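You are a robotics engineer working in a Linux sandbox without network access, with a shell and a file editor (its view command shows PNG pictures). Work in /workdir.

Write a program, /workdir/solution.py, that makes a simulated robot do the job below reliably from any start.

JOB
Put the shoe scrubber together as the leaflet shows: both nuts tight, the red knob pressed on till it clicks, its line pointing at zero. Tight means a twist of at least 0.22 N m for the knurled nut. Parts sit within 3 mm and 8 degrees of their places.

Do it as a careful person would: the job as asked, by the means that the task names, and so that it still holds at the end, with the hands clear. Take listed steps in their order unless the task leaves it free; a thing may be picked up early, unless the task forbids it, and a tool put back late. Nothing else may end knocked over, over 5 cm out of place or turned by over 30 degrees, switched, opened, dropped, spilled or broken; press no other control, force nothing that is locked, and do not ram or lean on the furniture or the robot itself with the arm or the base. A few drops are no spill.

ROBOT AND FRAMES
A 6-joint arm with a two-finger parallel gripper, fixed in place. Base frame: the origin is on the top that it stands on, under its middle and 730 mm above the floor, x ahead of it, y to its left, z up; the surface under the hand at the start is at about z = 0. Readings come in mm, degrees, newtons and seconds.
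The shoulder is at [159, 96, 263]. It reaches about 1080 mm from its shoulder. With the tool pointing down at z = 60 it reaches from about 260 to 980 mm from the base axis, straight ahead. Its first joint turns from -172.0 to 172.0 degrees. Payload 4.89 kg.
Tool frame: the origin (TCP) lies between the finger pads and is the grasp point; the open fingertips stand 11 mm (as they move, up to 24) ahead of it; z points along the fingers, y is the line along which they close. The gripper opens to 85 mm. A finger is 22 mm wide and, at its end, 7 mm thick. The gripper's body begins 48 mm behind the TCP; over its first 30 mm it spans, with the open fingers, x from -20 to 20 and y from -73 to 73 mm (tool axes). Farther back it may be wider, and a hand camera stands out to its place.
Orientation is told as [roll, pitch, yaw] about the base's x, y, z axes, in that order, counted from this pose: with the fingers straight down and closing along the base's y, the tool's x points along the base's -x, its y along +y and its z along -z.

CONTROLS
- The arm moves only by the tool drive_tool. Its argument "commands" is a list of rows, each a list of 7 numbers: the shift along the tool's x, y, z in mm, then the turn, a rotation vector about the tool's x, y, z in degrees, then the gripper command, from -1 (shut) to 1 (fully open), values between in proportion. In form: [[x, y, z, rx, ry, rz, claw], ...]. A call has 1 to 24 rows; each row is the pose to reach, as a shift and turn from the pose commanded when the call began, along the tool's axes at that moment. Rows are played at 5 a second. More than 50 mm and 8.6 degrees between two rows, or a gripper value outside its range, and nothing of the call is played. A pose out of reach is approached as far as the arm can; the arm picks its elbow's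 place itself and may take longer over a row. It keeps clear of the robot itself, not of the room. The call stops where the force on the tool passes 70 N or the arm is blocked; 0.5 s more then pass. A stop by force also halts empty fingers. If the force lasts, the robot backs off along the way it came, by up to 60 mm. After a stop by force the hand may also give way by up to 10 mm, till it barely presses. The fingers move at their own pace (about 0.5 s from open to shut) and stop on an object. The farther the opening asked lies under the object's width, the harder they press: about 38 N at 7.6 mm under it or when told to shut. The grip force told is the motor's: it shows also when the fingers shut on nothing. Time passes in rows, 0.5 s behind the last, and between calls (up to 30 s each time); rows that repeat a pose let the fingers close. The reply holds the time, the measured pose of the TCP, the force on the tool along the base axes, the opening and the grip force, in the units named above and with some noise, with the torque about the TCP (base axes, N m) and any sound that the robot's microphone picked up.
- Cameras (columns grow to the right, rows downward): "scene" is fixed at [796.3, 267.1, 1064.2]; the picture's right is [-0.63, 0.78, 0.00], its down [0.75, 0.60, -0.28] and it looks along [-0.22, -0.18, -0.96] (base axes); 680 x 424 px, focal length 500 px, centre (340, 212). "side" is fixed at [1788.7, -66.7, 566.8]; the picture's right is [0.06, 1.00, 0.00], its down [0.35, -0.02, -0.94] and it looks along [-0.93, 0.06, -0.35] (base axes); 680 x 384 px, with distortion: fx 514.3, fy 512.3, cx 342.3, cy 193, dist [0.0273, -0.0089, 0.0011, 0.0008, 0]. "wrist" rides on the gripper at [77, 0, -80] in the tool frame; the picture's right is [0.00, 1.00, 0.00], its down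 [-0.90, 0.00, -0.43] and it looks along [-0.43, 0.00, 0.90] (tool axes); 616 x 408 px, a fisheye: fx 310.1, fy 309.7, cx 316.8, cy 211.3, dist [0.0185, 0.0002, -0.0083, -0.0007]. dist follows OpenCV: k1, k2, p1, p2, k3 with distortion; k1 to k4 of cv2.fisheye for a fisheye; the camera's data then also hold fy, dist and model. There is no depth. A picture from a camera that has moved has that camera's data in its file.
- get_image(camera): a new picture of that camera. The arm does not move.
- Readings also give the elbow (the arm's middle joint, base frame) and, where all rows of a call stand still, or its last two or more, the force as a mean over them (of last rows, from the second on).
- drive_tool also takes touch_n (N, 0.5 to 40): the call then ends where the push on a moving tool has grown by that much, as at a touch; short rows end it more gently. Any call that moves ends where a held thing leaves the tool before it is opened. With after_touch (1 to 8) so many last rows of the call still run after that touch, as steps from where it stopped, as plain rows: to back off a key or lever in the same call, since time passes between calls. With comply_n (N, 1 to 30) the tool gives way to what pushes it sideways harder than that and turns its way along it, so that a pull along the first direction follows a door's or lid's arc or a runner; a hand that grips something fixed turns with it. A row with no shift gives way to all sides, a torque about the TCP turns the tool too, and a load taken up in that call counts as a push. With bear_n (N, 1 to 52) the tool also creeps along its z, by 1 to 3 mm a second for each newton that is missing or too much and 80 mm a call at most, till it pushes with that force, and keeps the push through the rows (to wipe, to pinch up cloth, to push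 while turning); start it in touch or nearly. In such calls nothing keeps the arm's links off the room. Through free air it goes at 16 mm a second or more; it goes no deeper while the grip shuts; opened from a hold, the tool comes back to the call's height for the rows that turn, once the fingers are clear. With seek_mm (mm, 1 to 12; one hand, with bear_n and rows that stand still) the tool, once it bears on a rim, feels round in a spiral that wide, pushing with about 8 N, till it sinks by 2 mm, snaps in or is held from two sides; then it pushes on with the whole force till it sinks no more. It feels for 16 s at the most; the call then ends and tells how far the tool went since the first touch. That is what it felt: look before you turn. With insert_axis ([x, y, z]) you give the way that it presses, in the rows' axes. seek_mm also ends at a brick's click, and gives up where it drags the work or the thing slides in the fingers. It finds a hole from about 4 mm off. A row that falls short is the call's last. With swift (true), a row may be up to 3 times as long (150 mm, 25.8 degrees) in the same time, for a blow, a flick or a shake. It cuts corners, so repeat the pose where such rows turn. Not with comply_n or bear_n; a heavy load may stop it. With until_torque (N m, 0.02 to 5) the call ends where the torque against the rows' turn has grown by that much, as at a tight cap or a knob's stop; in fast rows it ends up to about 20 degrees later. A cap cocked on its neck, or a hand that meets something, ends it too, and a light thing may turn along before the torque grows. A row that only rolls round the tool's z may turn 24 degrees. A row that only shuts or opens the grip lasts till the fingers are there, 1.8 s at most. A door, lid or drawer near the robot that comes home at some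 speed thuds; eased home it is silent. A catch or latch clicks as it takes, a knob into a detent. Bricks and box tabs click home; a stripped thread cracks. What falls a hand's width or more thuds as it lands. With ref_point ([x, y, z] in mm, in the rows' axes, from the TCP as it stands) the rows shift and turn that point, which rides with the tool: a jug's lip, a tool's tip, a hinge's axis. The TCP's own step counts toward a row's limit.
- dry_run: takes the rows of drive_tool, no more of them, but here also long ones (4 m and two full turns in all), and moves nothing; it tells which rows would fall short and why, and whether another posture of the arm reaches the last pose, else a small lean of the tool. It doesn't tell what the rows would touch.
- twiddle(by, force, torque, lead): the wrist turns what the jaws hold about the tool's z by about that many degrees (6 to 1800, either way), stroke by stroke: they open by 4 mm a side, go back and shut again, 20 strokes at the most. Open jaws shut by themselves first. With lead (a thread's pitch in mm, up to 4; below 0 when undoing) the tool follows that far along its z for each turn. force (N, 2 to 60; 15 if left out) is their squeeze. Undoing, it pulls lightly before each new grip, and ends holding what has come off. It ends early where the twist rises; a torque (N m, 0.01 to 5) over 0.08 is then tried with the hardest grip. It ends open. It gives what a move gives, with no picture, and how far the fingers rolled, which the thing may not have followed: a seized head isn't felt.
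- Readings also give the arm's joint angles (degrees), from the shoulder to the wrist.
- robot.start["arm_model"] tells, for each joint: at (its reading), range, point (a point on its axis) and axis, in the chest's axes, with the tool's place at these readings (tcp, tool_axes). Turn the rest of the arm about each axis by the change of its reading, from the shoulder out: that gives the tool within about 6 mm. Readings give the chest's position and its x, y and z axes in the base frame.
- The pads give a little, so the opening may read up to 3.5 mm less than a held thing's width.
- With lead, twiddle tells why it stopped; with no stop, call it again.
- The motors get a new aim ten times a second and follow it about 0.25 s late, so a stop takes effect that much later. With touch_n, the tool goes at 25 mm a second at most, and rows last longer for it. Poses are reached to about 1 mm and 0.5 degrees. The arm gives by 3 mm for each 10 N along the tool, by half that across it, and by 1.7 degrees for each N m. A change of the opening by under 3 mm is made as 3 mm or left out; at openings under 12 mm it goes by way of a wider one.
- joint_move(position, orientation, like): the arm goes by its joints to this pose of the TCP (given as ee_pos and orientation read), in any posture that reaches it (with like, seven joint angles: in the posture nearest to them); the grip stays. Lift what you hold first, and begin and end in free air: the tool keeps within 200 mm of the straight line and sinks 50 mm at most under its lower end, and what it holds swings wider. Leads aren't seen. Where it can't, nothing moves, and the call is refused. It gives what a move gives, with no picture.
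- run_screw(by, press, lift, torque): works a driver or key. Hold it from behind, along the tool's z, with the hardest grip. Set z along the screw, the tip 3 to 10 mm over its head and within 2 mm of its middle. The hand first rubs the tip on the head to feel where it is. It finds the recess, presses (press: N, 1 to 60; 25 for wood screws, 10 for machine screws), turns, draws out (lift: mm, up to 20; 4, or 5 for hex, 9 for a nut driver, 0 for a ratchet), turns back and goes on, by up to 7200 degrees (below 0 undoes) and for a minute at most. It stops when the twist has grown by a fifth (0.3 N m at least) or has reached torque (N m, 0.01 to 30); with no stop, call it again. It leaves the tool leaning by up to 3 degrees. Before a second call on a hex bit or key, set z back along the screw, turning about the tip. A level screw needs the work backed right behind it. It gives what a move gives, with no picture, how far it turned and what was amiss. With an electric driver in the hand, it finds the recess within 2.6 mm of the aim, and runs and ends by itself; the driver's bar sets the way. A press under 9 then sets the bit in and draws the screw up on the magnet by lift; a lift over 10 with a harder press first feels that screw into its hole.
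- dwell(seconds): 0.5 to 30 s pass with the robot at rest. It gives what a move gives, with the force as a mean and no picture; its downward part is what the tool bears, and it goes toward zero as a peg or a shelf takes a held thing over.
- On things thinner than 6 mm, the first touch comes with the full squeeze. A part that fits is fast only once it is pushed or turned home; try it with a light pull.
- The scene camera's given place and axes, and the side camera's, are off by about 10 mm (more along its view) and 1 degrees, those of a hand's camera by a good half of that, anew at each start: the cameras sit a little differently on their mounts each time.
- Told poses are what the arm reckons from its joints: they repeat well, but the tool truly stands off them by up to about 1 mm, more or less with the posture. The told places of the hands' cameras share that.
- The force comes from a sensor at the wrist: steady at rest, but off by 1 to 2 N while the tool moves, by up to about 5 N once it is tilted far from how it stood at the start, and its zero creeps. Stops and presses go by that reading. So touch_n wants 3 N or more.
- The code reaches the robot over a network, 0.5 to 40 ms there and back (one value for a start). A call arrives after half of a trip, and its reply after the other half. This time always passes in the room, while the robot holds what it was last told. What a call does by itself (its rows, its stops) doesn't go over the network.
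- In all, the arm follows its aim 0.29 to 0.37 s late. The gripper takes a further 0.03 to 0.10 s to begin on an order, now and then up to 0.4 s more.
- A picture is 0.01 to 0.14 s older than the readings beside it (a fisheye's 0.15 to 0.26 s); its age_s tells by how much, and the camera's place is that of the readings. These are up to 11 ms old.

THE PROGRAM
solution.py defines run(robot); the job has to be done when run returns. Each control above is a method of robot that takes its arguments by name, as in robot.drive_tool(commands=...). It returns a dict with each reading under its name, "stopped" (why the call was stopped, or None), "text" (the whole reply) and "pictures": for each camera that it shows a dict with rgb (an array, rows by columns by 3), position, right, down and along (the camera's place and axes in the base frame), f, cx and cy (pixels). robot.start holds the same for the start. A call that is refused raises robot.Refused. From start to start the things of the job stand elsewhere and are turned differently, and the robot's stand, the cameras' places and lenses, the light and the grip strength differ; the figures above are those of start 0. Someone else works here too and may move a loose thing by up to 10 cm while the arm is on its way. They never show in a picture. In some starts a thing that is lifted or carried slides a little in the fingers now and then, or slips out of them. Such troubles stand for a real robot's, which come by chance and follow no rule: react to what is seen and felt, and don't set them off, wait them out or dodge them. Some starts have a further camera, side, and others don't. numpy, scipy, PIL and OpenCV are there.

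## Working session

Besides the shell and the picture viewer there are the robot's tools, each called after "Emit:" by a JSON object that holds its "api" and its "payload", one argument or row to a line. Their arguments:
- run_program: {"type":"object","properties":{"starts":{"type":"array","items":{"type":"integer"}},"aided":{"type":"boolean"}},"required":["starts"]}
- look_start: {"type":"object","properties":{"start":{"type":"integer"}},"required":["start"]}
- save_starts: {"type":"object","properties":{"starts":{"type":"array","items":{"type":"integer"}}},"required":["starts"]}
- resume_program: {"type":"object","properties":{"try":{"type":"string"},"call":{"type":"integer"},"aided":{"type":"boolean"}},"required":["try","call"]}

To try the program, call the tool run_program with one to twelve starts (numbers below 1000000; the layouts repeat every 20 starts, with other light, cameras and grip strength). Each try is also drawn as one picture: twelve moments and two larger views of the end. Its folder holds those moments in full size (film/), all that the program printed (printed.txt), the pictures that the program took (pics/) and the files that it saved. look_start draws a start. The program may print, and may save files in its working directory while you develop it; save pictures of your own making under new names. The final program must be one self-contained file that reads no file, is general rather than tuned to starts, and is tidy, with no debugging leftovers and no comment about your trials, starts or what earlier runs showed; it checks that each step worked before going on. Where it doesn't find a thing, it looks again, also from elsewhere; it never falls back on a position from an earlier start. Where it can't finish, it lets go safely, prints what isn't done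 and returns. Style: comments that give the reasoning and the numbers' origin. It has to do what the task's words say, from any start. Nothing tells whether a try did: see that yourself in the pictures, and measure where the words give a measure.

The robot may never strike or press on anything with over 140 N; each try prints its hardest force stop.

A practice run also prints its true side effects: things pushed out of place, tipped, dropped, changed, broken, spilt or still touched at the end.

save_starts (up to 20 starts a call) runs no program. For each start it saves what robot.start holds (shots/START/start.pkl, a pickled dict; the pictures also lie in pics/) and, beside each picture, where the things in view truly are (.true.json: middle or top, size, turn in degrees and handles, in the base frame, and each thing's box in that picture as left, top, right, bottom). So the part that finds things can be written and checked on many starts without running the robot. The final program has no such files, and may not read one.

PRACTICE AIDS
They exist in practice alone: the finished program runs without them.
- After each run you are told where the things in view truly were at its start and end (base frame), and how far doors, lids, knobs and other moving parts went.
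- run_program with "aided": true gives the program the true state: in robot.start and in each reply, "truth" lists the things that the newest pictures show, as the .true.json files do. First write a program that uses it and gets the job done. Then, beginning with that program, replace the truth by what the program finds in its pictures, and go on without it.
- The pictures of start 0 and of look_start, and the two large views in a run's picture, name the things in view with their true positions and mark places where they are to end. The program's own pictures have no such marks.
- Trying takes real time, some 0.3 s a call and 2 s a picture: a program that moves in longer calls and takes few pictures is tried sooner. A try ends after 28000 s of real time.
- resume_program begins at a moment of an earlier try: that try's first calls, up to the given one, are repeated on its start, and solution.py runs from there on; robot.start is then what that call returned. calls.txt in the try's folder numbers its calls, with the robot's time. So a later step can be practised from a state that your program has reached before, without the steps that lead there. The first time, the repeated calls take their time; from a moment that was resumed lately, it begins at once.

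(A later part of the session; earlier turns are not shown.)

Emit:
{"api": "run_program", "payload": {
  "starts": [118,138,158,172,166,167],
  "aided": true
}}

```text
start 118: the program ran to its end; ended at 1071 s after 649 calls; force stops 1, the hardest at 70 N; side effects: none; picture: runs/025_start118/film.png
truly, at the start (base frame, mm): scrubber base middle [324.0, 39.0, 82.0], turned -8.0 degrees; seal collar middle [317.0, -190.0, 11.0], turned -80.0 degrees; blue brush disc middle [346.0, 460.0, 17.0], turned -79.0 degrees; yellow brush disc middle [243.0, 355.0, 17.0], turned -99.0 degrees; white brush disc middle [413.0, -207.0, 17.0], turned -70.0 degrees; seal collar middle [242.0, -190.0, 11.0], turned -105.0 degrees; blue brush disc middle [413.0, -313.0, 17.0], turned -105.0 degrees; yellow brush disc middle [345.0, 354.0, 17.0], turned -86.0 degrees; white brush disc middle [244.0, 461.0, 17.0], turned -113.0 degrees; splash guard middle [437.0, 406.0, 59.0], turned -91.0 degrees; soap cup middle [317.0, -333.0, 27.0], turned -90.0 degrees; knurled nut middle [317.0, -262.0, 15.0], turned -90.0 degrees; knurled nut middle [242.0, -262.0, 15.0], turned -90.0 degrees; speed knob middle [102.0, -310.0, 10.0], turned 165.0 degrees; shoe scrubber leaflet middle [650.0, 29.0, 133.0], turned -94.0 degrees; dark parts tray middle [335.0, -260.0, 6.0], turned -90.0 degrees
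truly, at the end (base frame, mm): scrubber base middle [357.0, 46.0, 82.0], turned -7.0 degrees; seal collar middle [256.0, 43.0, 65.0], turned -97.0 degrees; blue brush disc middle [386.0, 28.0, 85.0], turned 170.0 degrees; yellow brush disc middle [256.0, 44.0, 111.0], turned 174.0 degrees; white brush disc middle [257.0, 43.0, 137.0], turned -5.0 degrees; seal collar middle [385.0, 28.0, 65.0], turned -7.0 degrees; blue brush disc middle [256.0, 43.0, 85.0], turned -97.0 degrees; yellow brush disc middle [386.0, 28.0, 111.0], turned -96.0 degrees; white brush disc middle [386.0, 28.0, 137.0], turned 174.0 degrees; splash guard middle [437.0, 406.0, 59.0], turned -91.0 degrees; soap cup middle [317.0, -333.0, 27.0], turned -90.0 degrees; knurled nut middle [256.0, 43.0, 168.0], turned -121.0 degrees; knurled nut middle [242.0, -260.0, 15.0], turned -89.0 degrees; speed knob middle [102.0, -310.0, 10.0], turned 165.0 degrees; shoe scrubber leaflet middle [650.0, 29.0, 133.0], turned -94.0 degrees
Attempt 1: the arm was held up on its way.
Attempt 1: the arm was held up on its way.
Attempt 1: the knurled nut would not go into its seat.
Attempt 2: the nut would not come tight.
Attempt 3: the knurled nut would not go into its seat.
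Attempt 4: the knurled nut would not go into its seat.
Attempt 5: the knurled nut met something above its seat.
Attempt 6: the knurled nut would not go into its seat.
Attempt 7: the knurled nut would not go into its seat.
Attempt 8: the knurled nut would not go into its seat.
Stopped, as 8 attempts failed. Not done: knurled nut, knurled nut, splash guard, speed knob, soap cup.

start 138: the program ran to its end; ended at 1069 s after 652 calls; force stops 2, the hardest at 120 N; side effects: none; picture: runs/025_start138/film.png
truly, at the start (base frame, mm): scrubber base middle [324.0, 39.0, 82.0], turned -8.0 degrees; seal collar middle [317.0, -190.0, 11.0], turned -80.0 degrees; blue brush disc middle [346.0, 460.0, 17.0], turned -79.0 degrees; yellow brush disc middle [243.0, 355.0, 17.0], turned -99.0 degrees; white brush disc middle [413.0, -207.0, 17.0], turned -70.0 degrees; seal collar middle [242.0, -190.0, 11.0], turned -105.0 degrees; blue brush disc middle [413.0, -313.0, 17.0], turned -105.0 degrees; yellow brush disc middle [345.0, 354.0, 17.0], turned -86.0 degrees; white brush disc middle [244.0, 461.0, 17.0], turned -113.0 degrees; splash guard middle [437.0, 406.0, 59.0], turned -91.0 degrees; soap cup middle [317.0, -333.0, 27.0], turned -90.0 degrees; knurled nut middle [317.0, -262.0, 15.0], turned -90.0 degrees; knurled nut middle [242.0, -262.0, 15.0], turned -90.0 degrees; speed knob middle [102.0, -309.0, 10.0], turned 166.0 degrees; shoe scrubber leaflet middle [650.0, 30.0, 133.0], turned -93.0 degrees; dark parts tray middle [335.0, -260.0, 6.0], turned -90.0 degrees
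truly, at the end (base frame, mm): scrubber base middle [358.0, 46.0, 82.0], turned -7.0 degrees; seal collar middle [257.0, 44.0, 65.0], turned -99.0 degrees; blue brush disc middle [386.0, 28.0, 85.0], turned -97.0 degrees; yellow brush disc middle [257.0, 44.0, 111.0], turned 170.0 degrees; white brush disc middle [257.0, 44.0, 137.0], turned -7.0 degrees; seal collar middle [386.0, 28.0, 65.0], turned -7.0 degrees; blue brush disc middle [257.0, 44.0, 85.0], turned -97.0 degrees; yellow brush disc middle [386.0, 28.0, 111.0], turned -96.0 degrees; white brush disc middle [386.0, 28.0, 137.0], turned 174.0 degrees; splash guard middle [437.0, 406.0, 59.0], turned -91.0 degrees; soap cup middle [317.0, -333.0, 27.0], turned -90.0 degrees; knurled nut middle [257.0, 44.0, 168.0], turned -108.0 degrees; knurled nut middle [243.0, -261.0, 15.0], turned -89.0 degrees; speed knob middle [102.0, -309.0, 10.0], turned 166.0 degrees; shoe scrubber leaflet middle [650.0, 30.0, 133.0], turned -93.0 degrees
Attempt 1: the arm was held up on its way.
Attempt 1: the arm was held up on its way.
Attempt 1: the nut would not come tight.
Attempt 2: the knurled nut would not go into its seat.
Attempt 3: the knurled nut met something above its seat.
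Attempt 4: the knurled nut would not go into its seat.
Attempt 5: the knurled nut met something above its seat.
Attempt 6: the knurled nut would not go into its seat.
Attempt 7: the knurled nut met something above its seat.
Attempt 8: the knurled nut would not go into its seat.
Stopped, as 8 attempts failed. Not done: knurled nut, knurled nut, splash guard, speed knob, soap cup.

start 158: the program ran to its end; ended at 1109 s after 700 calls; force stops 0; side effects: none; picture: runs/025_start158/film.png
truly, at the start (base frame, mm): scrubber base middle [324.0, 39.0, 82.0], turned -8.0 degrees; seal collar middle [317.0, -190.0, 11.0], turned -80.0 degrees; blue brush disc middle [346.0, 460.0, 17.0], turned -79.0 degrees; yellow brush disc middle [243.0, 355.0, 17.0], turned -99.0 degrees; white brush disc middle [413.0, -207.0, 17.0], turned -70.0 degrees; seal collar middle [242.0, -190.0, 11.0], turned -105.0 degrees; blue brush disc middle [413.0, -313.0, 17.0], turned -105.0 degrees; yellow brush disc middle [345.0, 354.0, 17.0], turned -86.0 degrees; white brush disc middle [244.0, 461.0, 17.0], turned -113.0 degrees; splash guard middle [437.0, 406.0, 59.0], turned -91.0 degrees; soap cup middle [317.0, -333.0, 27.0], turned -90.0 degrees; knurled nut middle [317.0, -262.0, 15.0], turned -90.0 degrees; knurled nut middle [242.0, -262.0, 15.0], turned -90.0 degrees; speed knob middle [102.0, -310.0, 10.0], turned 165.0 degrees; shoe scrubber leaflet middle [650.0, 29.0, 133.0], turned -94.0 degrees; pink t-shirt middle [649.0, 413.0, 46.0], its own corners (two of the hem, then the upper outer ends) [[747.0, 371.0, 2.0], [715.0, 390.0, 2.0], [746.0, 453.0, 31.0], [744.0, 439.0, 4.0]], the middle of its top edge [590.0, 435.0, 79.0], 12% lying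 open
truly, at the end (base frame, mm): scrubber base middle [358.0, 46.0, 82.0], turned -7.0 degrees; seal collar middle [387.0, 28.0, 65.0], turned -95.0 degrees; blue brush disc middle [386.0, 28.0, 85.0], turned -96.0 degrees; yellow brush disc middle [387.0, 28.0, 111.0], turned 175.0 degrees; white brush disc middle [258.0, 43.0, 137.0], turned -6.0 degrees; seal collar middle [257.0, 43.0, 65.0], turned -95.0 degrees; blue brush disc middle [257.0, 43.0, 85.0], turned -99.0 degrees; yellow brush disc middle [258.0, 44.0, 111.0], turned 174.0 degrees; white brush disc middle [387.0, 29.0, 137.0], turned 174.0 degrees; splash guard middle [437.0, 406.0, 59.0], turned -91.0 degrees; soap cup middle [317.0, -333.0, 27.0], turned -90.0 degrees; knurled nut middle [313.0, -259.0, 15.0], turned -94.0 degrees; knurled nut middle [258.0, 43.0, 168.0], turned -4.0 degrees; speed knob middle [102.0, -310.0, 10.0], turned 165.0 degrees; shoe scrubber leaflet middle [650.0, 29.0, 133.0], turned -94.0 degrees
Attempt 1: the arm was held up on its way.
Attempt 1: the arm was held up on its way.
Attempt 1: the knurled nut would not go into its seat.
Attempt 2: the nut would not come tight.
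Attempt 3: the arm was held up on its way.
Attempt 4: the knurled nut would not go into its seat.
Attempt 5: the knurled nut would not go into its seat.
Attempt 6: the knurled nut would not go into its seat.
Attempt 7: the knurled nut would not go into its seat.
Attempt 8: the knurled nut would not go into its seat.
Stopped, as 8 attempts failed. Not done: knurled nut, knurled nut, splash guard, speed knob, soap cup.

start 172: the program ran to its end; ended at 1106 s after 484 calls; force stops 1, the hardest at 83 N; side effects: none; picture: runs/025_start172/film.png
truly, at the start (base frame, mm): scrubber base middle [234.0, -498.0, 82.0], turned 171.0 degrees; seal collar middle [200.0, -776.0, 11.0], turned 38.0 degrees; blue brush disc middle [295.0, -156.0, 17.0], turned -81.0 degrees; yellow brush disc middle [188.0, -258.0, 17.0], turned -101.0 degrees; white brush disc middle [363.0, -757.0, 17.0], turned -70.0 degrees; seal collar middle [229.0, -659.0, 7.0], turned -126.0 degrees; blue brush disc middle [363.0, -863.0, 17.0], turned -105.0 degrees; yellow brush disc middle [290.0, -262.0, 17.0], turned -88.0 degrees; white brush disc middle [193.0, -152.0, 17.0], turned -115.0 degrees; splash guard middle [384.0, -213.0, 59.0], turned -93.0 degrees; soap cup middle [267.0, -883.0, 27.0], turned -90.0 degrees; knurled nut middle [267.0, -812.0, 15.0], turned -90.0 degrees; knurled nut middle [85.0, -816.0, 11.0], turned -87.0 degrees; speed knob middle [14.0, -845.0, 10.0], turned 145.0 degrees; pink t-shirt middle [599.0, -136.0, 46.0], its own corners (two of the hem, then the upper outer ends) [[697.0, -179.0, 2.0], [665.0, -160.0, 2.0], [695.0, -97.0, 31.0], [694.0, -110.0, 4.0]], the middle of its top edge [540.0, -115.0, 79.0], 12% lying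 open; dark brush tray middle [272.0, -208.0, 9.0], turned -93.0 degrees
truly, at the end (base frame, mm): scrubber base middle [235.0, -497.0, 82.0], turned 171.0 degrees; seal collar middle [336.0, -499.0, 65.0], turned 82.0 degrees; blue brush disc middle [207.0, -479.0, 85.0], turned -101.0 degrees; yellow brush disc middle [207.0, -479.0, 111.0], turned -99.0 degrees; white brush disc middle [335.0, -499.0, 137.0], turned -98.0 degrees; blue brush disc middle [335.0, -499.0, 85.0], turned -100.0 degrees; yellow brush disc middle [336.0, -499.0, 111.0], turned -100.0 degrees; white brush disc middle [207.0, -479.0, 137.0], turned 170.0 degrees; splash guard middle [259.0, -564.0, 113.0], turned -9.0 degrees; soap cup middle [105.0, -519.0, 81.0], turned -9.0 degrees; knurled nut middle [336.0, -499.0, 161.0], turned -78.0 degrees; knurled nut middle [207.0, -479.0, 161.0], turned -69.0 degrees; speed knob middle [118.0, -438.0, 70.0], turned 172.0 degrees; dark brush tray middle [272.0, -208.0, 9.0], turned -93.0 degrees; shoe scrubber leaflet middle [609.0, -541.0, 133.0], turned -87.0 degrees
The shoe scrubber is put together.

start 166: the program ran to its end; ended at 1083 s after 483 calls; force stops 0; side effects: none; picture: runs/025_start166/film.png
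truly, at the start (base frame, mm): scrubber base middle [470.0, 470.0, 82.0], turned 102.0 degrees; seal collar middle [260.0, 426.0, 11.0], turned -171.0 degrees; blue brush disc middle [868.0, 408.0, 17.0], turned -169.0 degrees; yellow brush disc middle [764.0, 512.0, 17.0], turned 171.0 degrees; white brush disc middle [241.0, 330.0, 17.0], turned -161.0 degrees; seal collar middle [262.0, 501.0, 11.0], turned 164.0 degrees; blue brush disc middle [135.0, 333.0, 17.0], turned 164.0 degrees; yellow brush disc middle [762.0, 410.0, 17.0], turned -176.0 degrees; white brush disc middle [870.0, 510.0, 17.0], turned 157.0 degrees; splash guard middle [813.0, 317.0, 59.0], turned 179.0 degrees; soap cup middle [117.0, 429.0, 27.0], turned 179.0 degrees; knurled nut middle [188.0, 428.0, 15.0], turned 179.0 degrees; knurled nut middle [178.0, 687.0, 11.0], turned -22.0 degrees; speed knob middle [119.0, 504.0, 14.0], turned -146.0 degrees; dark parts tray middle [190.0, 410.0, 6.0], turned 179.0 degrees
truly, at the end (base frame, mm): scrubber base middle [470.0, 470.0, 82.0], turned 102.0 degrees; seal collar middle [478.0, 502.0, 65.0], turned -166.0 degrees; blue brush disc middle [478.0, 502.0, 85.0], turned -166.0 degrees; yellow brush disc middle [478.0, 502.0, 111.0], turned -168.0 degrees; white brush disc middle [477.0, 502.0, 137.0], turned -169.0 degrees; seal collar middle [504.0, 375.0, 65.0], turned 102.0 degrees; blue brush disc middle [505.0, 375.0, 85.0], turned 102.0 degrees; yellow brush disc middle [505.0, 375.0, 111.0], turned -169.0 degrees; white brush disc middle [505.0, 375.0, 137.0], turned -169.0 degrees; splash guard middle [417.0, 423.0, 113.0], turned -78.0 degrees; soap cup middle [403.0, 583.0, 81.0], turned 40.0 degrees; knurled nut middle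 [477.0, 502.0, 161.0], turned -175.0 degrees; knurled nut middle [504.0, 375.0, 161.0], turned -75.0 degrees; speed knob middle [483.0, 600.0, 70.0], turned 102.0 degrees; dark parts tray middle [190.0, 410.0, 6.0], turned 179.0 degrees; shoe scrubber leaflet middle [386.0, 114.0, 133.0], turned -171.0 degrees
The shoe scrubber is put together.

start 167: the program ran to its end; ended at 1179 s after 508 calls; force stops 0; side effects: none; picture: runs/025_start167/film.png
truly, at the start (base frame, mm): scrubber base middle [342.0, -456.0, 82.0], turned 88.0 degrees; seal collar middle [319.0, -691.0, 11.0], turned -80.0 degrees; blue brush disc middle [336.0, -93.0, 17.0], turned -71.0 degrees; yellow brush disc middle [247.0, -210.0, 17.0], turned -91.0 degrees; white brush disc middle [415.0, -708.0, 17.0], turned -70.0 degrees; seal collar middle [244.0, -691.0, 11.0], turned -105.0 degrees; blue brush disc middle [415.0, -814.0, 17.0], turned -105.0 degrees; yellow brush disc middle [348.0, -198.0, 17.0], turned -78.0 degrees; white brush disc middle [235.0, -105.0, 17.0], turned -105.0 degrees; splash guard middle [433.0, -134.0, 59.0], turned -83.0 degrees; soap cup middle [319.0, -834.0, 27.0], turned -90.0 degrees; knurled nut middle [319.0, -763.0, 15.0], turned -90.0 degrees; knurled nut middle [258.0, -766.0, 15.0], turned 28.0 degrees; speed knob middle [127.0, -784.0, 10.0], turned -101.0 degrees; shoe scrubber leaflet middle [645.0, -508.0, 133.0], turned -84.0 degrees; dark brush tray middle [322.0, -148.0, 9.0], turned -83.0 degrees
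truly, at the end (base frame, mm): scrubber base middle [342.0, -456.0, 82.0], turned 88.0 degrees; seal collar middle [353.0, -557.0, 65.0], turned -91.0 degrees; blue brush disc middle [357.0, -426.0, 85.0], turned -92.0 degrees; yellow brush disc middle [357.0, -427.0, 111.0], turned -92.0 degrees; white brush disc middle [357.0, -427.0, 137.0], turned -93.0 degrees; seal collar middle [357.0, -426.0, 65.0], turned -95.0 degrees; blue brush disc middle [353.0, -557.0, 85.0], turned -92.0 degrees; yellow brush disc middle [353.0, -556.0, 111.0], turned -92.0 degrees; white brush disc middle [353.0, -556.0, 137.0], turned -94.0 degrees; splash guard middle [279.0, -489.0, 113.0], turned -92.0 degrees; soap cup middle [304.0, -330.0, 81.0], turned -91.0 degrees; knurled nut middle [357.0, -426.0, 161.0], turned -98.0 degrees; knurled nut middle [353.0, -556.0, 161.0], turned -36.0 degrees; speed knob middle [386.0, -333.0, 70.0], turned 89.0 degrees; shoe scrubber leaflet middle [645.0, -508.0, 133.0], turned -84.0 degrees; dark parts tray middle [337.0, -761.0, 6.0], turned -90.0 degrees
The shoe scrubber is put together.
```

```bash
cd /workdir; for s in 118 138 158 172; do echo == $s; grep -n "TROUBLE\|STOP.*70\|force on the tool\|blocked" runs/025_start$s/log.txt | cut -c1-260 | head -24; done
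```

```text
== 118
120:  #86 drive 4  t 160.8 [240.4, -194.6, 32.0] [0.0, 12.1, -105.2] F [-0.51, 0.08, 4.2] Tz -0.01 w 30.0 46.7 j -82.5 14.1 22.2 STOP stopped in row 3: the force on the tool passed its limit at 70 N (the readings are from af {'stops so far': '1, the hardest at
197:TROUBLE the arm was held up on its way
402:  #261 drive 3 {'touch_n': 12.0} t 459.1 [258.1, 43.9, 163.1] [0.9, 5.4, 34.6] F [-0.7, 0.6, 0.8] Tz 0.01 w 31.6 46.5 j -22.7 -38.3 -57.1 STOP stopped in row 3: the force on the tool changed by as much as was asked; the commanded pos {'stops so far': '1, t
410:TROUBLE the arm was held up on its way
465:  #304 drive 3 {'touch_n': 12.0} t 526.3 [385.1, 28.6, 163.6] [-0.6, 0.3, -14.2] F [-0.6, 1.4, 1.7] Tz 0.01 w 31.6 46.2 j -18.7 -10.9 -4.6 STOP stopped in row 3: the force on the tool changed by as much as was asked; the commanded pos {'stops so far': '1, 
541:TROUBLE the knurled nut would not go into its seat
563:  #367 twidd 0 {'by': 360, 'force': 15, 'torque': 0.2, 'lead': 1.25} t 618.5 [256.0, 43.3, 191.7] [0.0, 0.1, 125.3] F [0.42, 0.74, 0.55] Tz 0.0 w 33.2 47.2 j -29.4 -51.1 -154.6 STOP the wrist has no room to roll {'stops so far': '1, the hardest at 70 N', '
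605:TROUBLE the nut would not come tight
687:  #456 drive 10 {'touch_n': 12.0} t 786.3 [257.8, 44.2, 212.4] [0.5, 0.1, 38.7] F [0.8, 0.4, 1.4] Tz 0.01 w 33.6 47.3 j -29.0 -51.3 -67.7 STOP stopped in row 5: the force on the tool changed by as much as was asked; the commanded pos {'out of reach, approa
701:TROUBLE the knurled nut would not go into its seat
740:  #491 drive 8 {'touch_n': 12.0} t 828.5 [258.4, 42.4, 212.4] [0.0, 0.1, 38.5] F [0.6, -0.1, 1.7] Tz 0.01 w 33.6 46.7 j -29.1 -51.4 -67.6 STOP stopped in row 3: the force on the tool changed by as much as was asked; the commanded pos {'stops so far': '1, t
748:TROUBLE the knurled nut would not go into its seat
757:  #503 drive 14 {'touch_n': 12.0} t 853.0 [242.4, -261.5, 37.2] [0.3, 0.0, -74.7] F [0.1, 1.7, 2.7] Tz 0.0 w 33.6 46.3 j -80.2 18.0 -5.5 STOP stopped in row 14: the force on the tool changed by as much as was asked; the commanded po {'stops so far': '1, th
790:  #525 drive 7 {'touch_n': 12.0} t 888.9 [256.4, 43.1, 213.3] [0.1, -0.2, 98.6] F [0.0, 0.2, 1.8] Tz 0.01 w 33.6 45.8 j -29.5 -52.1 -128.1 STOP stopped in row 5: the force on the tool changed by as much as was asked; the commanded pos {'stops so far': '1, 
791:TROUBLE the knurled nut met something above its seat
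838:TROUBLE the knurled nut would not go into its seat
847:  #564 drive 14 {'touch_n': 12.0} t 947.7 [242.8, -260.5, 38.4] [0.3, 0.0, -75.1] F [0.1, 0.7, 0.0] Tz 0.0 w 33.6 46.4 j -80.1 17.7 -5.1 STOP stopped in row 14: the force on the tool changed by as much as was asked; the commanded po {'stops so far': '1, th
902:  #601 drive 11 {'touch_n': 12.0} t 998.2 [258.1, 43.3, 212.9] [0.1, 0.3, 38.5] F [-0.1, -0.3, 2.0] Tz 0.02 w 33.6 46.4 j -28.6 -51.1 -67.2 STOP stopped in row 6: the force on the tool changed by as much as was asked; the commanded pos {'out of reach, appr
908:  #605 drive 9 {'touch_n': 12.0} t 1003.2 [258.1, 42.0, 213.1] [0.6, 0.2, 38.5] F [0.6, -0.3, 1.1] Tz 0.0 w 33.6 47.0 j -29.5 -51.1 -68.0 STOP stopped in row 4: the force on the tool changed by as much as was asked; the commanded pos {'stops so far': '1, t
914:  #609 drive 10 {'touch_n': 12.0} t 1008.2 [257.0, 45.5, 212.9] [0.1, 0.3, 38.5] F [0.6, 0.0, 1.0] Tz 0.02 w 33.6 46.6 j -28.2 -51.4 -66.7 STOP stopped in row 5: the force on the tool changed by as much as was asked; the commanded pos {'out of reach, appro
916:TROUBLE the knurled nut would not go into its seat
955:  #636 drive 9 {'touch_n': 12.0} t 1042.7 [258.3, 42.6, 213.0] [0.8, 0.6, 68.2] F [0.2, 0.0, 1.2] Tz 0.01 w 33.6 46.7 j -28.1 -50.1 -96.3 STOP stopped in row 4: the force on the tool changed by as much as was asked; the commanded pos {'out of reach, approa
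963:TROUBLE the knurled nut would not go into its seat
967:  #644 drive 14 {'touch_n': 12.0} t 1059.4 [242.3, -260.0, 37.9] [-0.2, 0.0, -75.2] F [0.3, 0.1, 0.0] Tz 0.01 w 33.6 46.2 j -79.8 17.8 -4.6 STOP stopped in row 14: the force on the tool changed by as much as was asked; the commanded po {'stops so far': '1,
== 138
117:  #82 drive 4  t 143.5 [241.0, -194.9, 32.0] [-0.1, 12.0, -105.4] F [0.39, 0.58, 4.16] Tz 0.03 w 29.9 44.2 j -82.3 14.1 22.6 STOP stopped in row 4: the force on the tool passed its limit at 70 N (the readings are from af {'stops so far': '1, the hardest at
196:TROUBLE the arm was held up on its way
252:  #167 drive 14 {'touch_n': 12.0} t 283.3 [386.0, 27.5, 182.1] [0.4, 0.0, -3.1] F [0.3, 1.5, 0.1] Tz 0.01 w 31.9 43.5 j -19.7 -14.0 -16.6 STOP stopped in row 13: the force on the tool changed by as much as was asked; the commanded po {'stops so far': '1, t
255:  #169 drive 5 {'touch_n': 12.0} t 285.8 [387.0, 27.6, 182.1] [0.4, 0.4, -3.0] F [-0.7, 0.3, -0.8] Tz 0.0 w 31.9 43.2 j -19.5 -13.6 -16.5 STOP stopped in row 4: the force on the tool changed by as much as was asked; the commanded pos {'stops so far': '1, t
258:  #171 drive 5 {'touch_n': 12.0} t 288.3 [387.6, 27.3, 182.1] [0.4, 0.4, -3.4] F [-3.0, 0.2, 0.1] Tz 0.02 w 31.9 43.0 j -19.6 -13.5 -16.1 STOP stopped in row 4: the force on the tool changed by as much as was asked; the commanded pos {'stops so far': '1, t
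263:  #174 drive 15 {'touch_n': 12.0} t 295.0 [385.1, 28.2, 116.2] [0.4, 0.1, -3.3] F [3.4, 0.5, -0.8] Tz 0.02 w 31.6 43.8 j -19.6 -2.1 -16.3 STOP stopped in row 15: the force on the tool passed its limit at 120 N (the readings are from  {'stops so far': '2, t
308:  #203 drive 14 {'touch_n': 12.0} t 342.9 [262.4, 43.6, 181.3] [-4.5, 11.5, -29.9] F [1.4, 3.0, -2.5] Tz -0.04 w 31.9 44.2 j -23.5 -32.0 6.3 STOP stopped in row 14: the force on the tool changed by as much as was asked; the commanded po {'stops so far': '2
311:  #205 drive 5 {'touch_n': 12.0} t 345.5 [261.7, 41.9, 184.0] [-4.6, 11.6, -30.3] F [1.2, 1.1, 0.2] Tz -0.04 w 31.9 43.5 j -23.9 -32.5 6.3 STOP stopped in row 4: the force on the tool changed by as much as was asked; the commanded pos {'stops so far': '2, 
314:  #207 drive 5 {'touch_n': 12.0} t 347.9 [261.1, 41.9, 184.8] [-5.1, 11.9, -29.9] F [1.4, 3.1, -0.5] Tz -0.07 w 31.9 44.1 j -23.4 -32.1 6.3 STOP stopped in row 4: the force on the tool changed by as much as was asked; the commanded pos {'stops so far': '2,
319:  #210 drive 10 {'touch_n': 12.0} t 352.2 [262.8, 43.2, 167.6] [-4.7, 11.7, -29.7] F [0.0, -1.8, -1.5] Tz -0.04 w 31.9 43.8 j -23.2 -29.6 6.4 STOP stopped in row 5: the force on the tool changed by as much as was asked; the commanded pos {'stops so far': '
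321:  #211 drive 8 {'touch_n': 12.0} t 353.3 [262.6, 42.9, 166.5] [-4.5, 11.6, -30.0] F [0.0, -1.8, -0.6] Tz 0.07 w 31.9 43.9 j -23.6 -29.8 6.3 STOP stopped in row 3: the force on the tool changed by as much as was asked; the commanded pos {'stops so far': '2,
323:  #212 drive 8 {'touch_n': 12.0} t 354.4 [262.7, 43.0, 166.5] [-4.7, 11.6, -30.0] F [-0.9, -2.5, -0.6] Tz 0.29 w 31.9 43.7 j -23.4 -29.6 6.4 STOP stopped in row 3: the force on the tool changed by as much as was asked; the commanded pos {'stops so far': '2
415:  #266 drive 14 {'touch_n': 12.0} t 443.9 [259.9, 45.3, 182.5] [0.6, 6.0, 32.5] F [-0.1, -1.4, 0.4] Tz -0.01 w 31.6 43.7 j -21.4 -39.6 -53.7 STOP stopped in row 13: the force on the tool changed by as much as was asked; the commanded po {'stops so far': '2
418:  #268 drive 5 {'touch_n': 12.0} t 446.4 [260.0, 45.6, 182.5] [0.4, 6.3, 32.5] F [-0.5, -0.5, 0.2] Tz 0.0 w 31.6 43.8 j -20.7 -39.1 -53.0 STOP stopped in row 4: the force on the tool changed by as much as was asked; the commanded pos {'stops so far': '2, t
421:  #270 drive 5 {'touch_n': 12.0} t 449.0 [260.9, 46.7, 183.2] [0.2, 6.3, 32.4] F [-1.4, -3.3, 1.0] Tz -0.01 w 31.6 43.4 j -20.3 -39.1 -52.5 STOP stopped in row 4: the force on the tool changed by as much as was asked; the commanded pos {'stops so far': '2,
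426:  #273 drive 3 {'touch_n': 12.0} t 453.2 [259.6, 44.9, 163.8] [0.2, 6.2, 32.4] F [-0.8, -0.2, 0.2] Tz 0.0 w 31.6 43.8 j -21.0 -36.9 -53.2 STOP stopped in row 3: the force on the tool changed by as much as was asked; the commanded pos {'stops so far': '2, t
434:TROUBLE the arm was held up on its way
596:TROUBLE the nut would not come tight
694:TROUBLE the knurled nut would not go into its seat
706:  #466 drive 7 {'touch_n': 12.0} t 779.4 [256.4, 44.0, 212.5] [-0.1, 0.0, -156.9] F [0.3, 0.1, 0.4] Tz 0.0 w 33.6 43.4 j -29.2 -52.2 127.6 STOP stopped in row 5: the force on the tool changed by as much as was asked; the commanded pos {'stops so far': '2, 
707:TROUBLE the knurled nut met something above its seat
717:  #475 drive 14 {'touch_n': 12.0} t 801.2 [242.6, -261.9, 38.2] [0.1, 0.0, -75.0] F [0.0, 0.0, -0.8] Tz 0.0 w 33.6 43.9 j -80.0 17.8 -4.9 STOP stopped in row 14: the force on the tool changed by as much as was asked; the commanded po {'stops so far': '2, t
787:TROUBLE the knurled nut would not go into its seat
798:  #528 drive 7 {'touch_n': 12.0} t 873.5 [257.0, 44.8, 212.5] [0.2, -0.5, 98.0] F [-0.2, -0.4, -0.1] Tz 0.01 w 33.6 43.6 j -29.2 -51.7 -127.2 STOP stopped in row 5: the force on the tool changed by as much as was asked; the commanded pos {'stops so far': '
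== 158
187:  #119 drive 14 {'touch_n': 12.0} t 213.2 [263.2, 43.8, 170.9] [0.5, 12.8, 9.7] F [-3.8, 0.2, -1.9] Tz -0.14 w 31.7 41.1 j -19.6 -28.9 -28.6 STOP stopped in row 3: the force on the tool changed by as much as was asked; the commanded pos 
189:  #120 drive 14 {'touch_n': 12.0} t 214.3 [263.3, 43.7, 170.3] [0.3, 12.7, 9.7] F [-4.4, 0.4, -0.9] Tz -0.1 w 31.7 41.1 j -19.6 -29.0 -28.7 STOP stopped in row 3: the force on the tool changed by as much as was asked; the commanded pos 
191:  #121 drive 14 {'touch_n': 12.0} t 215.3 [263.0, 43.8, 169.9] [0.2, 12.3, 9.9] F [-5.2, 0.6, 1.6] Tz -0.13 w 31.7 41.1 j -19.6 -29.4 -29.0 STOP stopped in row 2: the force on the tool changed by as much as was asked; the commanded pos 
199:TROUBLE the arm was held up on its way
255:  #163 drive 14 {'touch_n': 12.0} t 279.9 [386.5, 27.8, 181.9] [-0.4, 0.3, -17.2] F [-0.4, 0.6, -0.6] Tz 0.0 w 31.4 40.2 j -18.9 -13.5 -1.7 STOP stopped in row 14: the force on the tool changed by as much as was asked; the commanded po 
258:  #165 drive 5 {'touch_n': 12.0} t 282.6 [386.0, 28.1, 181.3] [0.1, 0.1, -16.7] F [-0.2, 0.7, -0.4] Tz 0.0 w 31.4 40.6 j -19.3 -13.8 -2.6 STOP stopped in row 5: the force on the tool changed by as much as was asked; the commanded pos 
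261:  #167 drive 5 {'touch_n': 12.0} t 285.2 [387.5, 28.1, 182.1] [-0.6, 0.5, -17.3] F [-3.0, 0.4, 2.4] Tz 0.0 w 31.4 40.8 j -18.7 -13.2 -1.4 STOP stopped in row 4: the force on the tool changed by as much as was asked; the commanded pos 
316:  #202 drive 10 {'touch_n': 12.0} t 345.7 [261.7, 41.7, 137.4] [-0.6, 12.2, -25.1] F [-1.4, 0.6, 1.5] Tz 0.04 w 32.0 40.6 j -27.3 -26.5 -2.1 STOP stopped in row 10: the force on the tool changed by as much as was asked; the commanded po 
360:  #230 drive 14 {'touch_n': 12.0} t 391.5 [387.0, 28.0, 179.9] [-0.3, -0.3, -41.2] F [-0.7, 0.7, 1.2] Tz -0.02 w 31.7 40.2 j -18.8 -13.4 22.4 STOP stopped in row 14: the force on the tool changed by as much as was asked; the commanded po 
411:  #260 drive 14 {'touch_n': 12.0} t 440.7 [258.8, 43.9, 181.9] [-0.4, 5.3, 33.4] F [-1.3, 0.5, 1.9] Tz 0.0 w 31.7 40.5 j -21.8 -41.3 -55.1 STOP stopped in row 13: the force on the tool changed by as much as was asked; the commanded po 
414:  #262 drive 5 {'touch_n': 12.0} t 443.3 [259.2, 44.2, 181.9] [-0.3, 5.4, 33.5] F [-1.2, 0.5, 0.6] Tz 0.01 w 31.7 40.8 j -21.6 -40.9 -55.1 STOP stopped in row 4: the force on the tool changed by as much as was asked; the commanded pos 
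417:  #264 drive 5 {'touch_n': 12.0} t 445.9 [260.3, 45.1, 182.8] [-0.1, 5.4, 33.7] F [-0.7, 0.7, 0.0] Tz 0.0 w 31.7 40.6 j -21.4 -40.6 -55.0 STOP stopped in row 4: the force on the tool changed by as much as was asked; the commanded pos 
420:  #266 drive 5 {'touch_n': 12.0} t 448.6 [258.8, 42.9, 181.7] [-0.1, 5.2, 33.6] F [-1.2, 1.1, 0.2] Tz 0.02 w 31.7 40.7 j -22.3 -41.3 -55.9 STOP stopped in row 5: the force on the tool changed by as much as was asked; the commanded pos 
425:  #269 drive 3 {'touch_n': 12.0} t 452.9 [258.5, 43.8, 162.7] [0.0, 5.0, 33.8] F [-0.7, 0.3, 0.6] Tz 0.02 w 31.7 41.0 j -22.5 -38.9 -56.2 STOP stopped in row 3: the force on the tool changed by as much as was asked; the commanded pos 
434:TROUBLE the arm was held up on its way
492:  #315 drive 3 {'touch_n': 12.0} t 523.4 [386.0, 28.2, 162.4] [0.5, -0.4, -12.8] F [-0.5, 1.0, -0.1] Tz -0.03 w 31.7 40.3 j -19.6 -11.2 -6.8 STOP stopped in row 3: the force on the tool changed by as much as was asked; the commanded pos 
570:TROUBLE the knurled nut would not go into its seat
586:  #376 drive 7 {'touch_n': 12.0} t 611.3 [258.4, 43.2, 191.2] [-0.1, 0.0, -171.5] F [-0.8, 0.8, 0.2] Tz -0.03 w 34.0 40.8 j -29.1 -50.1 142.3 STOP stopped in row 7: the force on the tool changed by as much as was asked; the commanded pos 
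662:TROUBLE the nut would not come tight
687:TROUBLE the arm was held up on its way
760:  #507 drive 5 {'touch_n': 12.0} t 820.6 [258.4, 43.9, 203.8] [-0.5, -0.6, -96.5] F [-1.0, 0.7, 1.0] Tz -0.04 w 33.3 40.9 j -27.7 -50.0 68.9 STOP stopped in row 4: the force on the tool changed by as much as was asked; the commanded pos {'out of reach, app
766:  #511 drive 7 {'touch_n': 12.0} t 825.5 [258.0, 44.8, 204.1] [-0.1, -0.6, -96.5] F [0.4, -0.1, 0.8] Tz -0.03 w 33.3 41.0 j -27.7 -50.6 68.8 STOP stopped in row 5: the force on the tool changed by as much as was asked; the commanded pos 
769:  #513 drive 6 {'touch_n': 12.0} t 828.1 [256.5, 43.5, 204.0] [-0.6, -0.1, -96.0] F [-0.5, 0.5, 0.9] Tz -0.01 w 33.3 40.7 j -28.7 -50.7 67.3 STOP stopped in row 4: the force on the tool changed by as much as was asked; the commanded pos 
772:  #515 drive 6 {'touch_n': 12.0} t 830.7 [260.2, 44.5, 203.9] [-0.5, -0.6, -96.5] F [-0.5, 0.3, 0.7] Tz -0.02 w 33.3 40.8 j -27.1 -49.1 69.4 STOP stopped in row 4: the force on the tool changed by as much as was asked; the commanded pos 
== 172
167:  #103 drive 14 {'touch_n': 12.0} t 178.9 [334.5, -497.5, 181.1] [0.2, -5.7, -69.2] F [-0.6, -0.1, -0.6] Tz 0.01 w 31.6 40.2 j -75.1 17.9 -5.8 STOP stopped in row 14: the force on the tool changed by as much as was asked; the commanded po 
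211:  #130 drive 4  t 227.3 [296.8, -158.4, 42.4] [0.2, 6.3, -60.2] F [0.11, 0.61, 5.24] Tz -0.01 w 32.0 40.8 j -61.8 13.0 -1.6 STOP stopped in row 4: the force on the tool passed its limit at 83 N (the readings are from af {'stops so far': '1, the hardest at 
464:  #283 drive 7 {'touch_n': 12.0} t 476.7 [335.3, -500.0, 191.7] [0.3, 0.1, -69.3] F [-0.2, 0.2, 0.4] Tz 0.01 w 33.9 40.7 j -74.9 19.0 -5.6 STOP stopped in row 7: the force on the tool changed by as much as was asked; the commanded pos {'stops so far': '1, 
536:  #337 drive 6 {'touch_n': 12.0} t 716.2 [207.2, -478.9, 194.5] [0.2, 0.3, -83.9] F [-0.1, 0.4, 1.0] Tz 0.0 w 33.5 40.5 j -88.5 10.4 -4.6 STOP stopped in row 6: the force on the tool changed by as much as was asked; the commanded pos {'stops so far': '1, t
608:  #393 drive 7 {'touch_n': 5} t 952.4 [230.3, -559.1, 177.7] [0.1, -5.6, -9.1] F [1.2, -0.2, -1.1] Tz 0.05 w 3.9 36.9 j -88.7 20.9 -79.5 STOP stopped in row 7: the force on the tool changed by as much as was asked; the commanded pos {'stops so far': '1, th
657:  #426 drive 8 {'touch_n': 12.0} t 1007.2 [117.7, -438.7, 102.9] [-0.1, -0.1, -46.4] F [0.1, 0.6, 0.4] Tz -0.01 w 31.6 40.5 j -100.1 14.8 -53.7 STOP stopped in row 8: the force on the tool changed by as much as was asked; the commanded pos {'stops so far':
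660:  #428 drive 5 {'touch_n': 12.0} t 1010.4 [117.9, -438.4, 98.9] [-0.2, -0.1, -46.4] F [-0.5, 0.3, 0.4] Tz 0.0 w 31.6 40.8 j -100.1 15.4 -53.7 STOP stopped in row 5: the force on the tool changed by as much as was asked; the commanded pos {'stops so far': '
662:  #429 drive 2 {'touch_n': 12.0} t 1011.6 [117.8, -438.4, 98.9] [-0.2, -0.2, -46.4] F [-0.2, 0.2, 1.1] Tz 0.0 w 31.6 40.7 j -100.1 15.4 -53.7 STOP stopped in row 2: the force on the tool changed by as much as was asked; the commanded pos {'stops so far': '
664:  #430 drive 2 {'touch_n': 12.0} t 1013.0 [117.7, -438.3, 98.8] [-0.3, -0.4, -46.4] F [-0.4, 0.6, 0.7] Tz 0.0 w 31.6 40.6 j -100.2 15.3 -53.8 STOP stopped in row 2: the force on the tool changed by as much as was asked; the commanded pos {'stops so far': '
666:  #431 drive 2 {'touch_n': 12.0} t 1014.2 [117.8, -438.5, 98.9] [0.0, 0.1, -46.9] F [0.1, 0.3, 1.2] Tz 0.0 w 31.6 41.2 j -100.1 15.4 -53.2 STOP stopped in row 2: the force on the tool changed by as much as was asked; the commanded pos {'stops so far': '1, 
673:  #437 drive 12 {'touch_n': 5} t 1027.2 [117.6, -438.9, 105.3] [-0.1, 0.2, -44.9] F [0.1, 0.5, 1.4] Tz 0.0 w 0.0 30.5 j -100.0 14.5 -55.1 STOP stopped in row 9: the force on the tool changed by as much as was asked; the commanded pos {'stops so far': '1, t
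```

```bash
cd /workdir; for s in 166 167; do echo == $s; grep -n "TROUBLE\|left the tool" runs/025_start$s/log.txt | cut -c1-200; done; awk '/^grip knurled/{f=1} f' runs/025_start138/log.txt | sed -n 14,80p | cut -c1-250
```

```text
== 166
== 167
gripped [ 0.34 -0.1  -0.    0.    0.    0.  ] 0.96 ERR [0.4 0.7 0.3] yaw 0 tilt 0
  #343 drive 8  t 562.5 [316.8, -261.0, 88.6] [0.2, 0.2, -59.8] F [-0.23, 0.05, -0.98] Tz -0.02 w 33.6 43.9 j -67.0 9.2 -7.2  {'stops so far': '2, the hardest at 120 N'}
  #344 PIC wrist099
held [ 0.52  0.16  0.05 -0.05  0.22  0.  ] 1.0 1.0 ERR [0.4 0.3 0.3] yaw 0 tilt 1
  #345 drive 20  t 567.3 [339.4, -45.1, 234.9] [0.5, -0.4, 48.0] F [0.1, 0.0, -0.6] Tz 0.0 w 33.6 43.7 j -37.9 -29.7 -85.9  {'stops so far': '2, the hardest at 120 N'}
  #346 drive 13  t 570.5 [257.4, 44.2, 226.2] [0.6, -0.2, 112.7] F [0.03, -0.08, -0.61] Tz -0.01 w 33.6 43.6 j -28.3 -51.5 -141.0  {'stops so far': '2, the hardest at 120 N'}
  #347 PIC wrist100
held [-0.38 -0.12  0.22 -0.23 -0.15  0.  ] 0.96 0.96 ERR [0.  0.1 0.1] yaw 0 tilt 1
follow_base [-0.17 -0.19  0.05  0.12] 0.9 80
  #348 drive 7 {'touch_n': 12.0} t 572.6 [257.0, 44.1, 207.4] [0.0, -0.3, 112.7] F [0.05, 0.34, -0.45] Tz 0.0 w 33.6 43.5 j -29.2 -51.5 -141.9  {'stops so far': '2, the hardest at 120 N'}
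  #349 PIC wrist101
held [-0.29 -0.1  -0.1  -0.05  0.06  0.  ] 0.96 0.96 ERR [0.  0.2 0.2] yaw 0 tilt 0
follow_base [ 0.04 -0.04  0.01  0.01] 0.8 66
  #350 drive 6 {'touch_n': 12.0} t 574.5 [257.0, 44.0, 191.7] [0.4, 0.0, 113.2] F [-2.6, 1.3, 5.5] Tz 0.0 w 33.6 43.4 j -28.5 -49.9 -141.7  {'stops so far': '2, the hardest at 120 N'}
feed (0, 0, 0) [ -0.17  -0.1  179.75   0.31] False
  #351 drive 4  t 576.5 [257.0, 44.0, 191.7] [0.4, 0.0, 113.2] F [-0.29, 0.29, -0.21] Tz 0.0 w 48.1 0.1 j -28.5 -50.0 -141.7  {'stops so far': '2, the hardest at 120 N'}
  #352 drive 4  t 578.0 [257.0, 44.0, 191.7] [0.4, 0.0, 113.2] F [-0.24, 0.26, -0.29] Tz 0.0 w 48.1 0.0 j -28.5 -50.0 -141.7  {'stops so far': '2, the hardest at 120 N'}
  #353 drive 4  t 579.4 [257.0, 43.9, 189.3] [0.3, -0.1, 126.1] F [-0.12, 0.16, -0.35] Tz 0.01 w 48.1 0.1 j -28.6 -49.9 -154.7  {'stops so far': '2, the hardest at 120 N'}
  #354 drive 3  t 580.5 [257.1, 44.1, 191.2] [-0.2, -0.3, 126.1] F [0.04, 0.21, -0.21] Tz 0.0 w 48.1 0.1 j -29.5 -50.6 -155.5  {'stops so far': '2, the hardest at 120 N'}
  #355 twidd 0 {'by': 360, 'force': 15, 'torque': 0.2, 'lead': 1.25} t 583.0 [257.0, 44.0, 191.4] [-0.1, -0.3, 125.7] F [-0.07, 0.32, -0.38] Tz -0.04 w 33.9 43.8 j -29.4 -50.6 -155.2 STOP the wrist has no room to roll {'stops so far': '2, the hardest
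  #356 drive 4  t 584.4 [256.6, 44.5, 184.7] [0.0, 0.4, 126.2] F [1.02, 0.61, -0.2] Tz 0.0 w 33.9 0.4 j -28.7 -50.3 -154.9  {'stops so far': '2, the hardest at 120 N'}
  #357 drive 4  t 586.0 [256.7, 44.5, 184.8] [-0.1, 0.3, 126.3] F [2.4, 3.85, 0.18] Tz 0.02 w 33.9 44.0 j -28.9 -50.5 -155.2  {'stops so far': '2, the hardest at 120 N'}
  #358 drive 24 {'until_torque': 0.39999999999999997} t 591.4 [256.8, 44.6, 184.8] [0.0, 0.1, 102.1] F [2.8, 4.6, -0.3] Tz 0.03 w 33.9 44.2 j -28.8 -50.1 -130.9  {'stops so far': '2, the hardest at 120 N'}
tighten 0 0.03 0.03 None
  #359 drive 4  t 593.4 [256.8, 44.6, 184.7] [0.0, 0.2, 102.1] F [0.07, -0.19, -0.5] Tz 0.0 w 48.4 0.0 j -28.7 -50.1 -130.8  {'stops so far': '2, the hardest at 120 N'}
  #360 drive 6  t 595.2 [256.3, 43.5, 183.7] [0.0, 0.1, 125.9] F [0.05, 0.23, -0.33] Tz 0.0 w 48.4 0.0 j -29.2 -50.3 -155.1  {'stops so far': '2, the hardest at 120 N'}
  #361 drive 4  t 596.8 [256.8, 43.9, 184.2] [-0.2, 0.1, 125.9] F [1.96, 3.33, -0.08] Tz -0.01 w 33.6 43.5 j -29.3 -50.3 -155.1  {'stops so far': '2, the hardest at 120 N'}
  #362 drive 24 {'until_torque': 0.43} t 602.2 [256.7, 43.8, 184.1] [-0.2, -0.2, 102.1] F [2.4, 4.3, -0.1] Tz 0.03 w 33.6 43.6 j -29.6 -50.3 -131.7  {'stops so far': '2, the hardest at 120 N'}
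tighten 0 0.03 0.03 None
  #363 drive 4  t 604.2 [256.7, 43.8, 184.1] [-0.2, -0.2, 102.1] F [0.34, -0.09, -0.27] Tz 0.01 w 48.1 0.2 j -29.5 -50.3 -131.6  {'stops so far': '2, the hardest at 120 N'}
  #364 drive 6  t 606.0 [256.5, 42.7, 184.0] [0.0, 0.0, 125.7] F [0.0, 0.08, -0.72] Tz 0.0 w 48.1 0.1 j -29.5 -50.2 -155.2  {'stops so far': '2, the hardest at 120 N'}
  #365 drive 3  t 607.2 [257.0, 43.7, 183.9] [0.0, 0.0, 126.2] F [0.14, 0.05, -0.52] Tz -0.01 w 48.1 0.1 j -29.1 -49.9 -155.3  {'stops so far': '2, the hardest at 120 N'}
  #366 drive 4  t 608.8 [257.1, 43.8, 184.1] [0.0, 0.0, 126.2] F [0.15, 0.03, -0.13] Tz 0.0 w 33.9 43.8 j -29.1 -50.0 -155.3  {'stops so far': '2, the hardest at 120 N'}
  #367 drive 24 {'until_torque': 0.41} t 614.2 [257.0, 43.8, 184.0] [0.0, 0.0, 102.3] F [-0.1, 0.1, -0.3] Tz 0.03 w 33.9 43.7 j -29.1 -50.0 -131.4  {'stops so far': '2, the hardest at 120 N'}
tighten 0 0.04 0.04 None
  #368 drive 4  t 615.8 [257.0, 43.8, 183.9] [0.0, 0.0, 102.3] F [0.13, 0.17, -0.47] Tz 0.0 w 48.4 0.0 j -29.1 -50.0 -131.4  {'stops so far': '2, the hardest at 120 N'}
  #369 drive 6  t 617.6 [256.8, 43.9, 183.8] [0.0, 0.0, 125.9] F [-0.12, 0.33, -0.38] Tz 0.0 w 48.4 0.0 j -29.1 -50.1 -155.0  {'stops so far': '2, the hardest at 120 N'}
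  #370 drive 4  t 619.2 [257.0, 44.0, 184.1] [0.0, 0.0, 125.8] F [0.05, 0.59, -0.03] Tz 0.0 w 33.6 44.2 j -29.0 -50.0 -154.9  {'stops so far': '2, the hardest at 120 N'}
  #371 drive 24 {'until_torque': 0.42} t 624.6 [256.9, 44.0, 184.0] [0.0, 0.0, 102.2] F [0.0, 0.2, -0.3] Tz 0.03 w 33.6 43.3 j -29.0 -50.0 -131.2  {'stops so far': '2, the hardest at 120 N'}
tighten 0 0.03 0.03 None
  #372 drive 4  t 626.2 [256.9, 44.1, 184.0] [0.0, 0.0, 101.7] F [0.07, 0.18, -0.57] Tz 0.0 w 48.1 0.0 j -29.0 -50.0 -130.7  {'stops so far': '2, the hardest at 120 N'}
  #373 drive 6  t 628.0 [255.9, 44.6, 183.7] [0.0, 0.0, 126.2] F [-0.17, 0.36, -0.51] Tz -0.01 w 48.1 0.1 j -29.0 -50.3 -155.2  {'stops so far': '2, the hardest at 120 N'}
  #374 drive 3  t 629.2 [257.5, 43.9, 184.7] [0.0, 0.0, 126.2] F [-0.27, 0.5, -0.44] Tz 0.01 w 48.1 0.1 j -28.9 -49.7 -155.1  {'stops so far': '2, the hardest at 120 N'}
  #375 drive 3  t 630.4 [256.4, 43.3, 183.9] [0.0, 0.0, 125.6] F [-0.21, 0.3, -0.47] Tz 0.0 w 48.1 0.1 j -29.4 -50.2 -155.0  {'stops so far': '2, the hardest at 120 N'}
  #376 drive 3  t 631.6 [256.6, 44.2, 184.7] [0.0, 0.0, 126.2] F [0.08, 0.38, -0.42] Tz 0.01 w 48.1 0.0 j -29.0 -50.1 -155.1  {'stops so far': '2, the hardest at 120 N'}
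  #377 drive 4  t 633.2 [256.7, 44.2, 184.9] [0.0, 0.0, 126.1] F [-0.36, 0.52, 1.51] Tz -0.01 w 33.6 43.9 j -28.9 -50.1 -155.1  {'stops so far': '2, the hardest at 120 N'}
  #378 drive 24 {'until_torque': 0.44} t 638.6 [256.7, 44.2, 184.8] [0.0, 0.0, 102.4] F [-0.4, -0.2, -0.6] Tz 0.03 w 33.6 43.7 j -28.9 -50.0 -131.3  {'stops so far': '2, the hardest at 120 N'}
tighten 0 0.019999999999999997 0.02 None
  #379 drive 4  t 640.2 [256.7, 44.2, 184.3] [0.0, 0.0, 102.4] F [0.06, -0.27, -0.85] Tz 0.02 w 48.4 0.0 j -28.9 -50.0 -131.3  {'stops so far': '2, the hardest at 120 N'}
  #380 drive 6  t 642.0 [256.7, 44.3, 184.2] [0.0, 0.1, 125.8] F [0.1, 0.1, -0.51] Tz -0.01 w 48.4 0.0 j -28.9 -50.0 -154.7  {'stops so far': '2, the hardest at 120 N'}
  #381 drive 4  t 643.6 [256.6, 44.2, 184.5] [0.0, 0.1, 125.8] F [-0.04, -0.04, -0.09] Tz 0.05 w 33.6 44.6 j -28.9 -50.0 -154.7  {'stops so far': '2, the hardest at 120 N'}
  #382 drive 24 {'until_torque': 0.36} t 649.0 [256.7, 44.3, 184.4] [0.0, 0.1, 101.9] F [0.4, -0.1, -0.3] Tz 0.04 w 33.6 43.7 j -28.8 -49.9 -130.7  {'stops so far': '2, the hardest at 120 N'}
tighten 0 0.05 0.05 None
  #383 drive 4  t 650.6 [256.7, 44.3, 184.3] [0.0, 0.1, 101.9] F [0.06, 0.04, -0.58] Tz 0.0 w 48.1 0.2 j -28.8 -49.9 -130.7  {'stops so far': '2, the hardest at 120 N'}
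  #384 drive 6  t 652.4 [256.5, 43.4, 184.1] [0.0, 0.1, 125.8] F [0.13, 0.09, -0.62] Tz -0.02 w 48.1 0.1 j -29.2 -50.1 -155.0  {'stops so far': '2, the hardest at 120 N'}
  #385 drive 4  t 654.0 [256.9, 43.6, 184.3] [0.0, 0.1, 125.8] F [0.54, 0.3, -0.37] Tz -0.01 w 33.6 43.6 j -29.1 -50.0 -154.9  {'stops so far': '2, the hardest at 120 N'}
  #386 drive 24 {'until_torque': 0.41} t 659.4 [256.7, 43.6, 184.2] [0.0, 0.1, 101.9] F [-0.1, 0.0, -0.1] Tz 0.04 w 33.6 43.8 j -29.1 -50.0 -131.0  {'stops so far': '2, the hardest at 120 N'}
tighten 0 0.06 0.06 None
  #387 drive 4  t 661.0 [256.7, 43.6, 184.2] [0.0, 0.1, 101.9] F [0.08, -0.05, -0.36] Tz 0.0 w 48.4 0.0 j -29.1 -50.0 -131.0  {'stops so far': '2, the hardest at 120 N'}
  #388 drive 6  t 662.8 [256.7, 43.6, 184.1] [0.0, 0.1, 126.0] F [0.31, -0.07, -0.31] Tz 0.0 w 48.4 0.0 j -29.1 -50.0 -155.1  {'stops so far': '2, the hardest at 120 N'}
  #389 drive 4  t 664.4 [256.9, 43.7, 184.3] [0.0, 0.1, 126.0] F [0.65, 0.05, 0.02] Tz 0.0 w 33.1 43.5 j -29.0 -50.0 -155.0  {'stops so far': '2, the hardest at 120 N'}
  #390 drive 24 {'until_torque': 0.42} t 669.8 [256.7, 43.6, 184.3] [0.0, 0.1, 102.3] F [-0.2, -0.1, -0.5] Tz 0.02 w 33.1 43.6 j -29.0 -50.0 -131.3  {'stops so far': '2, the hardest at 120 N'}
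tighten 0 0.02 0.02 None
  #391 drive 4  t 671.4 [256.7, 43.6, 184.2] [0.0, 0.1, 101.8] F [0.14, -0.01, -0.5] Tz 0.01 w 48.1 0.1 j -29.0 -50.0 -130.8  {'stops so far': '2, the hardest at 120 N'}
TROUBLE the nut would not come tight
  #392 drive 7  t 673.4 [257.1, 43.6, 234.7] [0.0, 0.1, 101.8] F [-0.15, -0.16, -0.48] Tz -0.01 w 48.1 0.0 j -29.0 -52.8 -130.8  {'stops so far': '2, the hardest at 120 N'}
  #393 drive 20  t 678.0 [418.4, -1.3, 329.6] [0.2, 24.2, -17.4] F [-0.6, -2.0, -1.9] Tz -0.13 w 48.1 0.0 j -21.2 -5.1 -3.5  {'stops so far': '2, the hardest at 120 N'}
```

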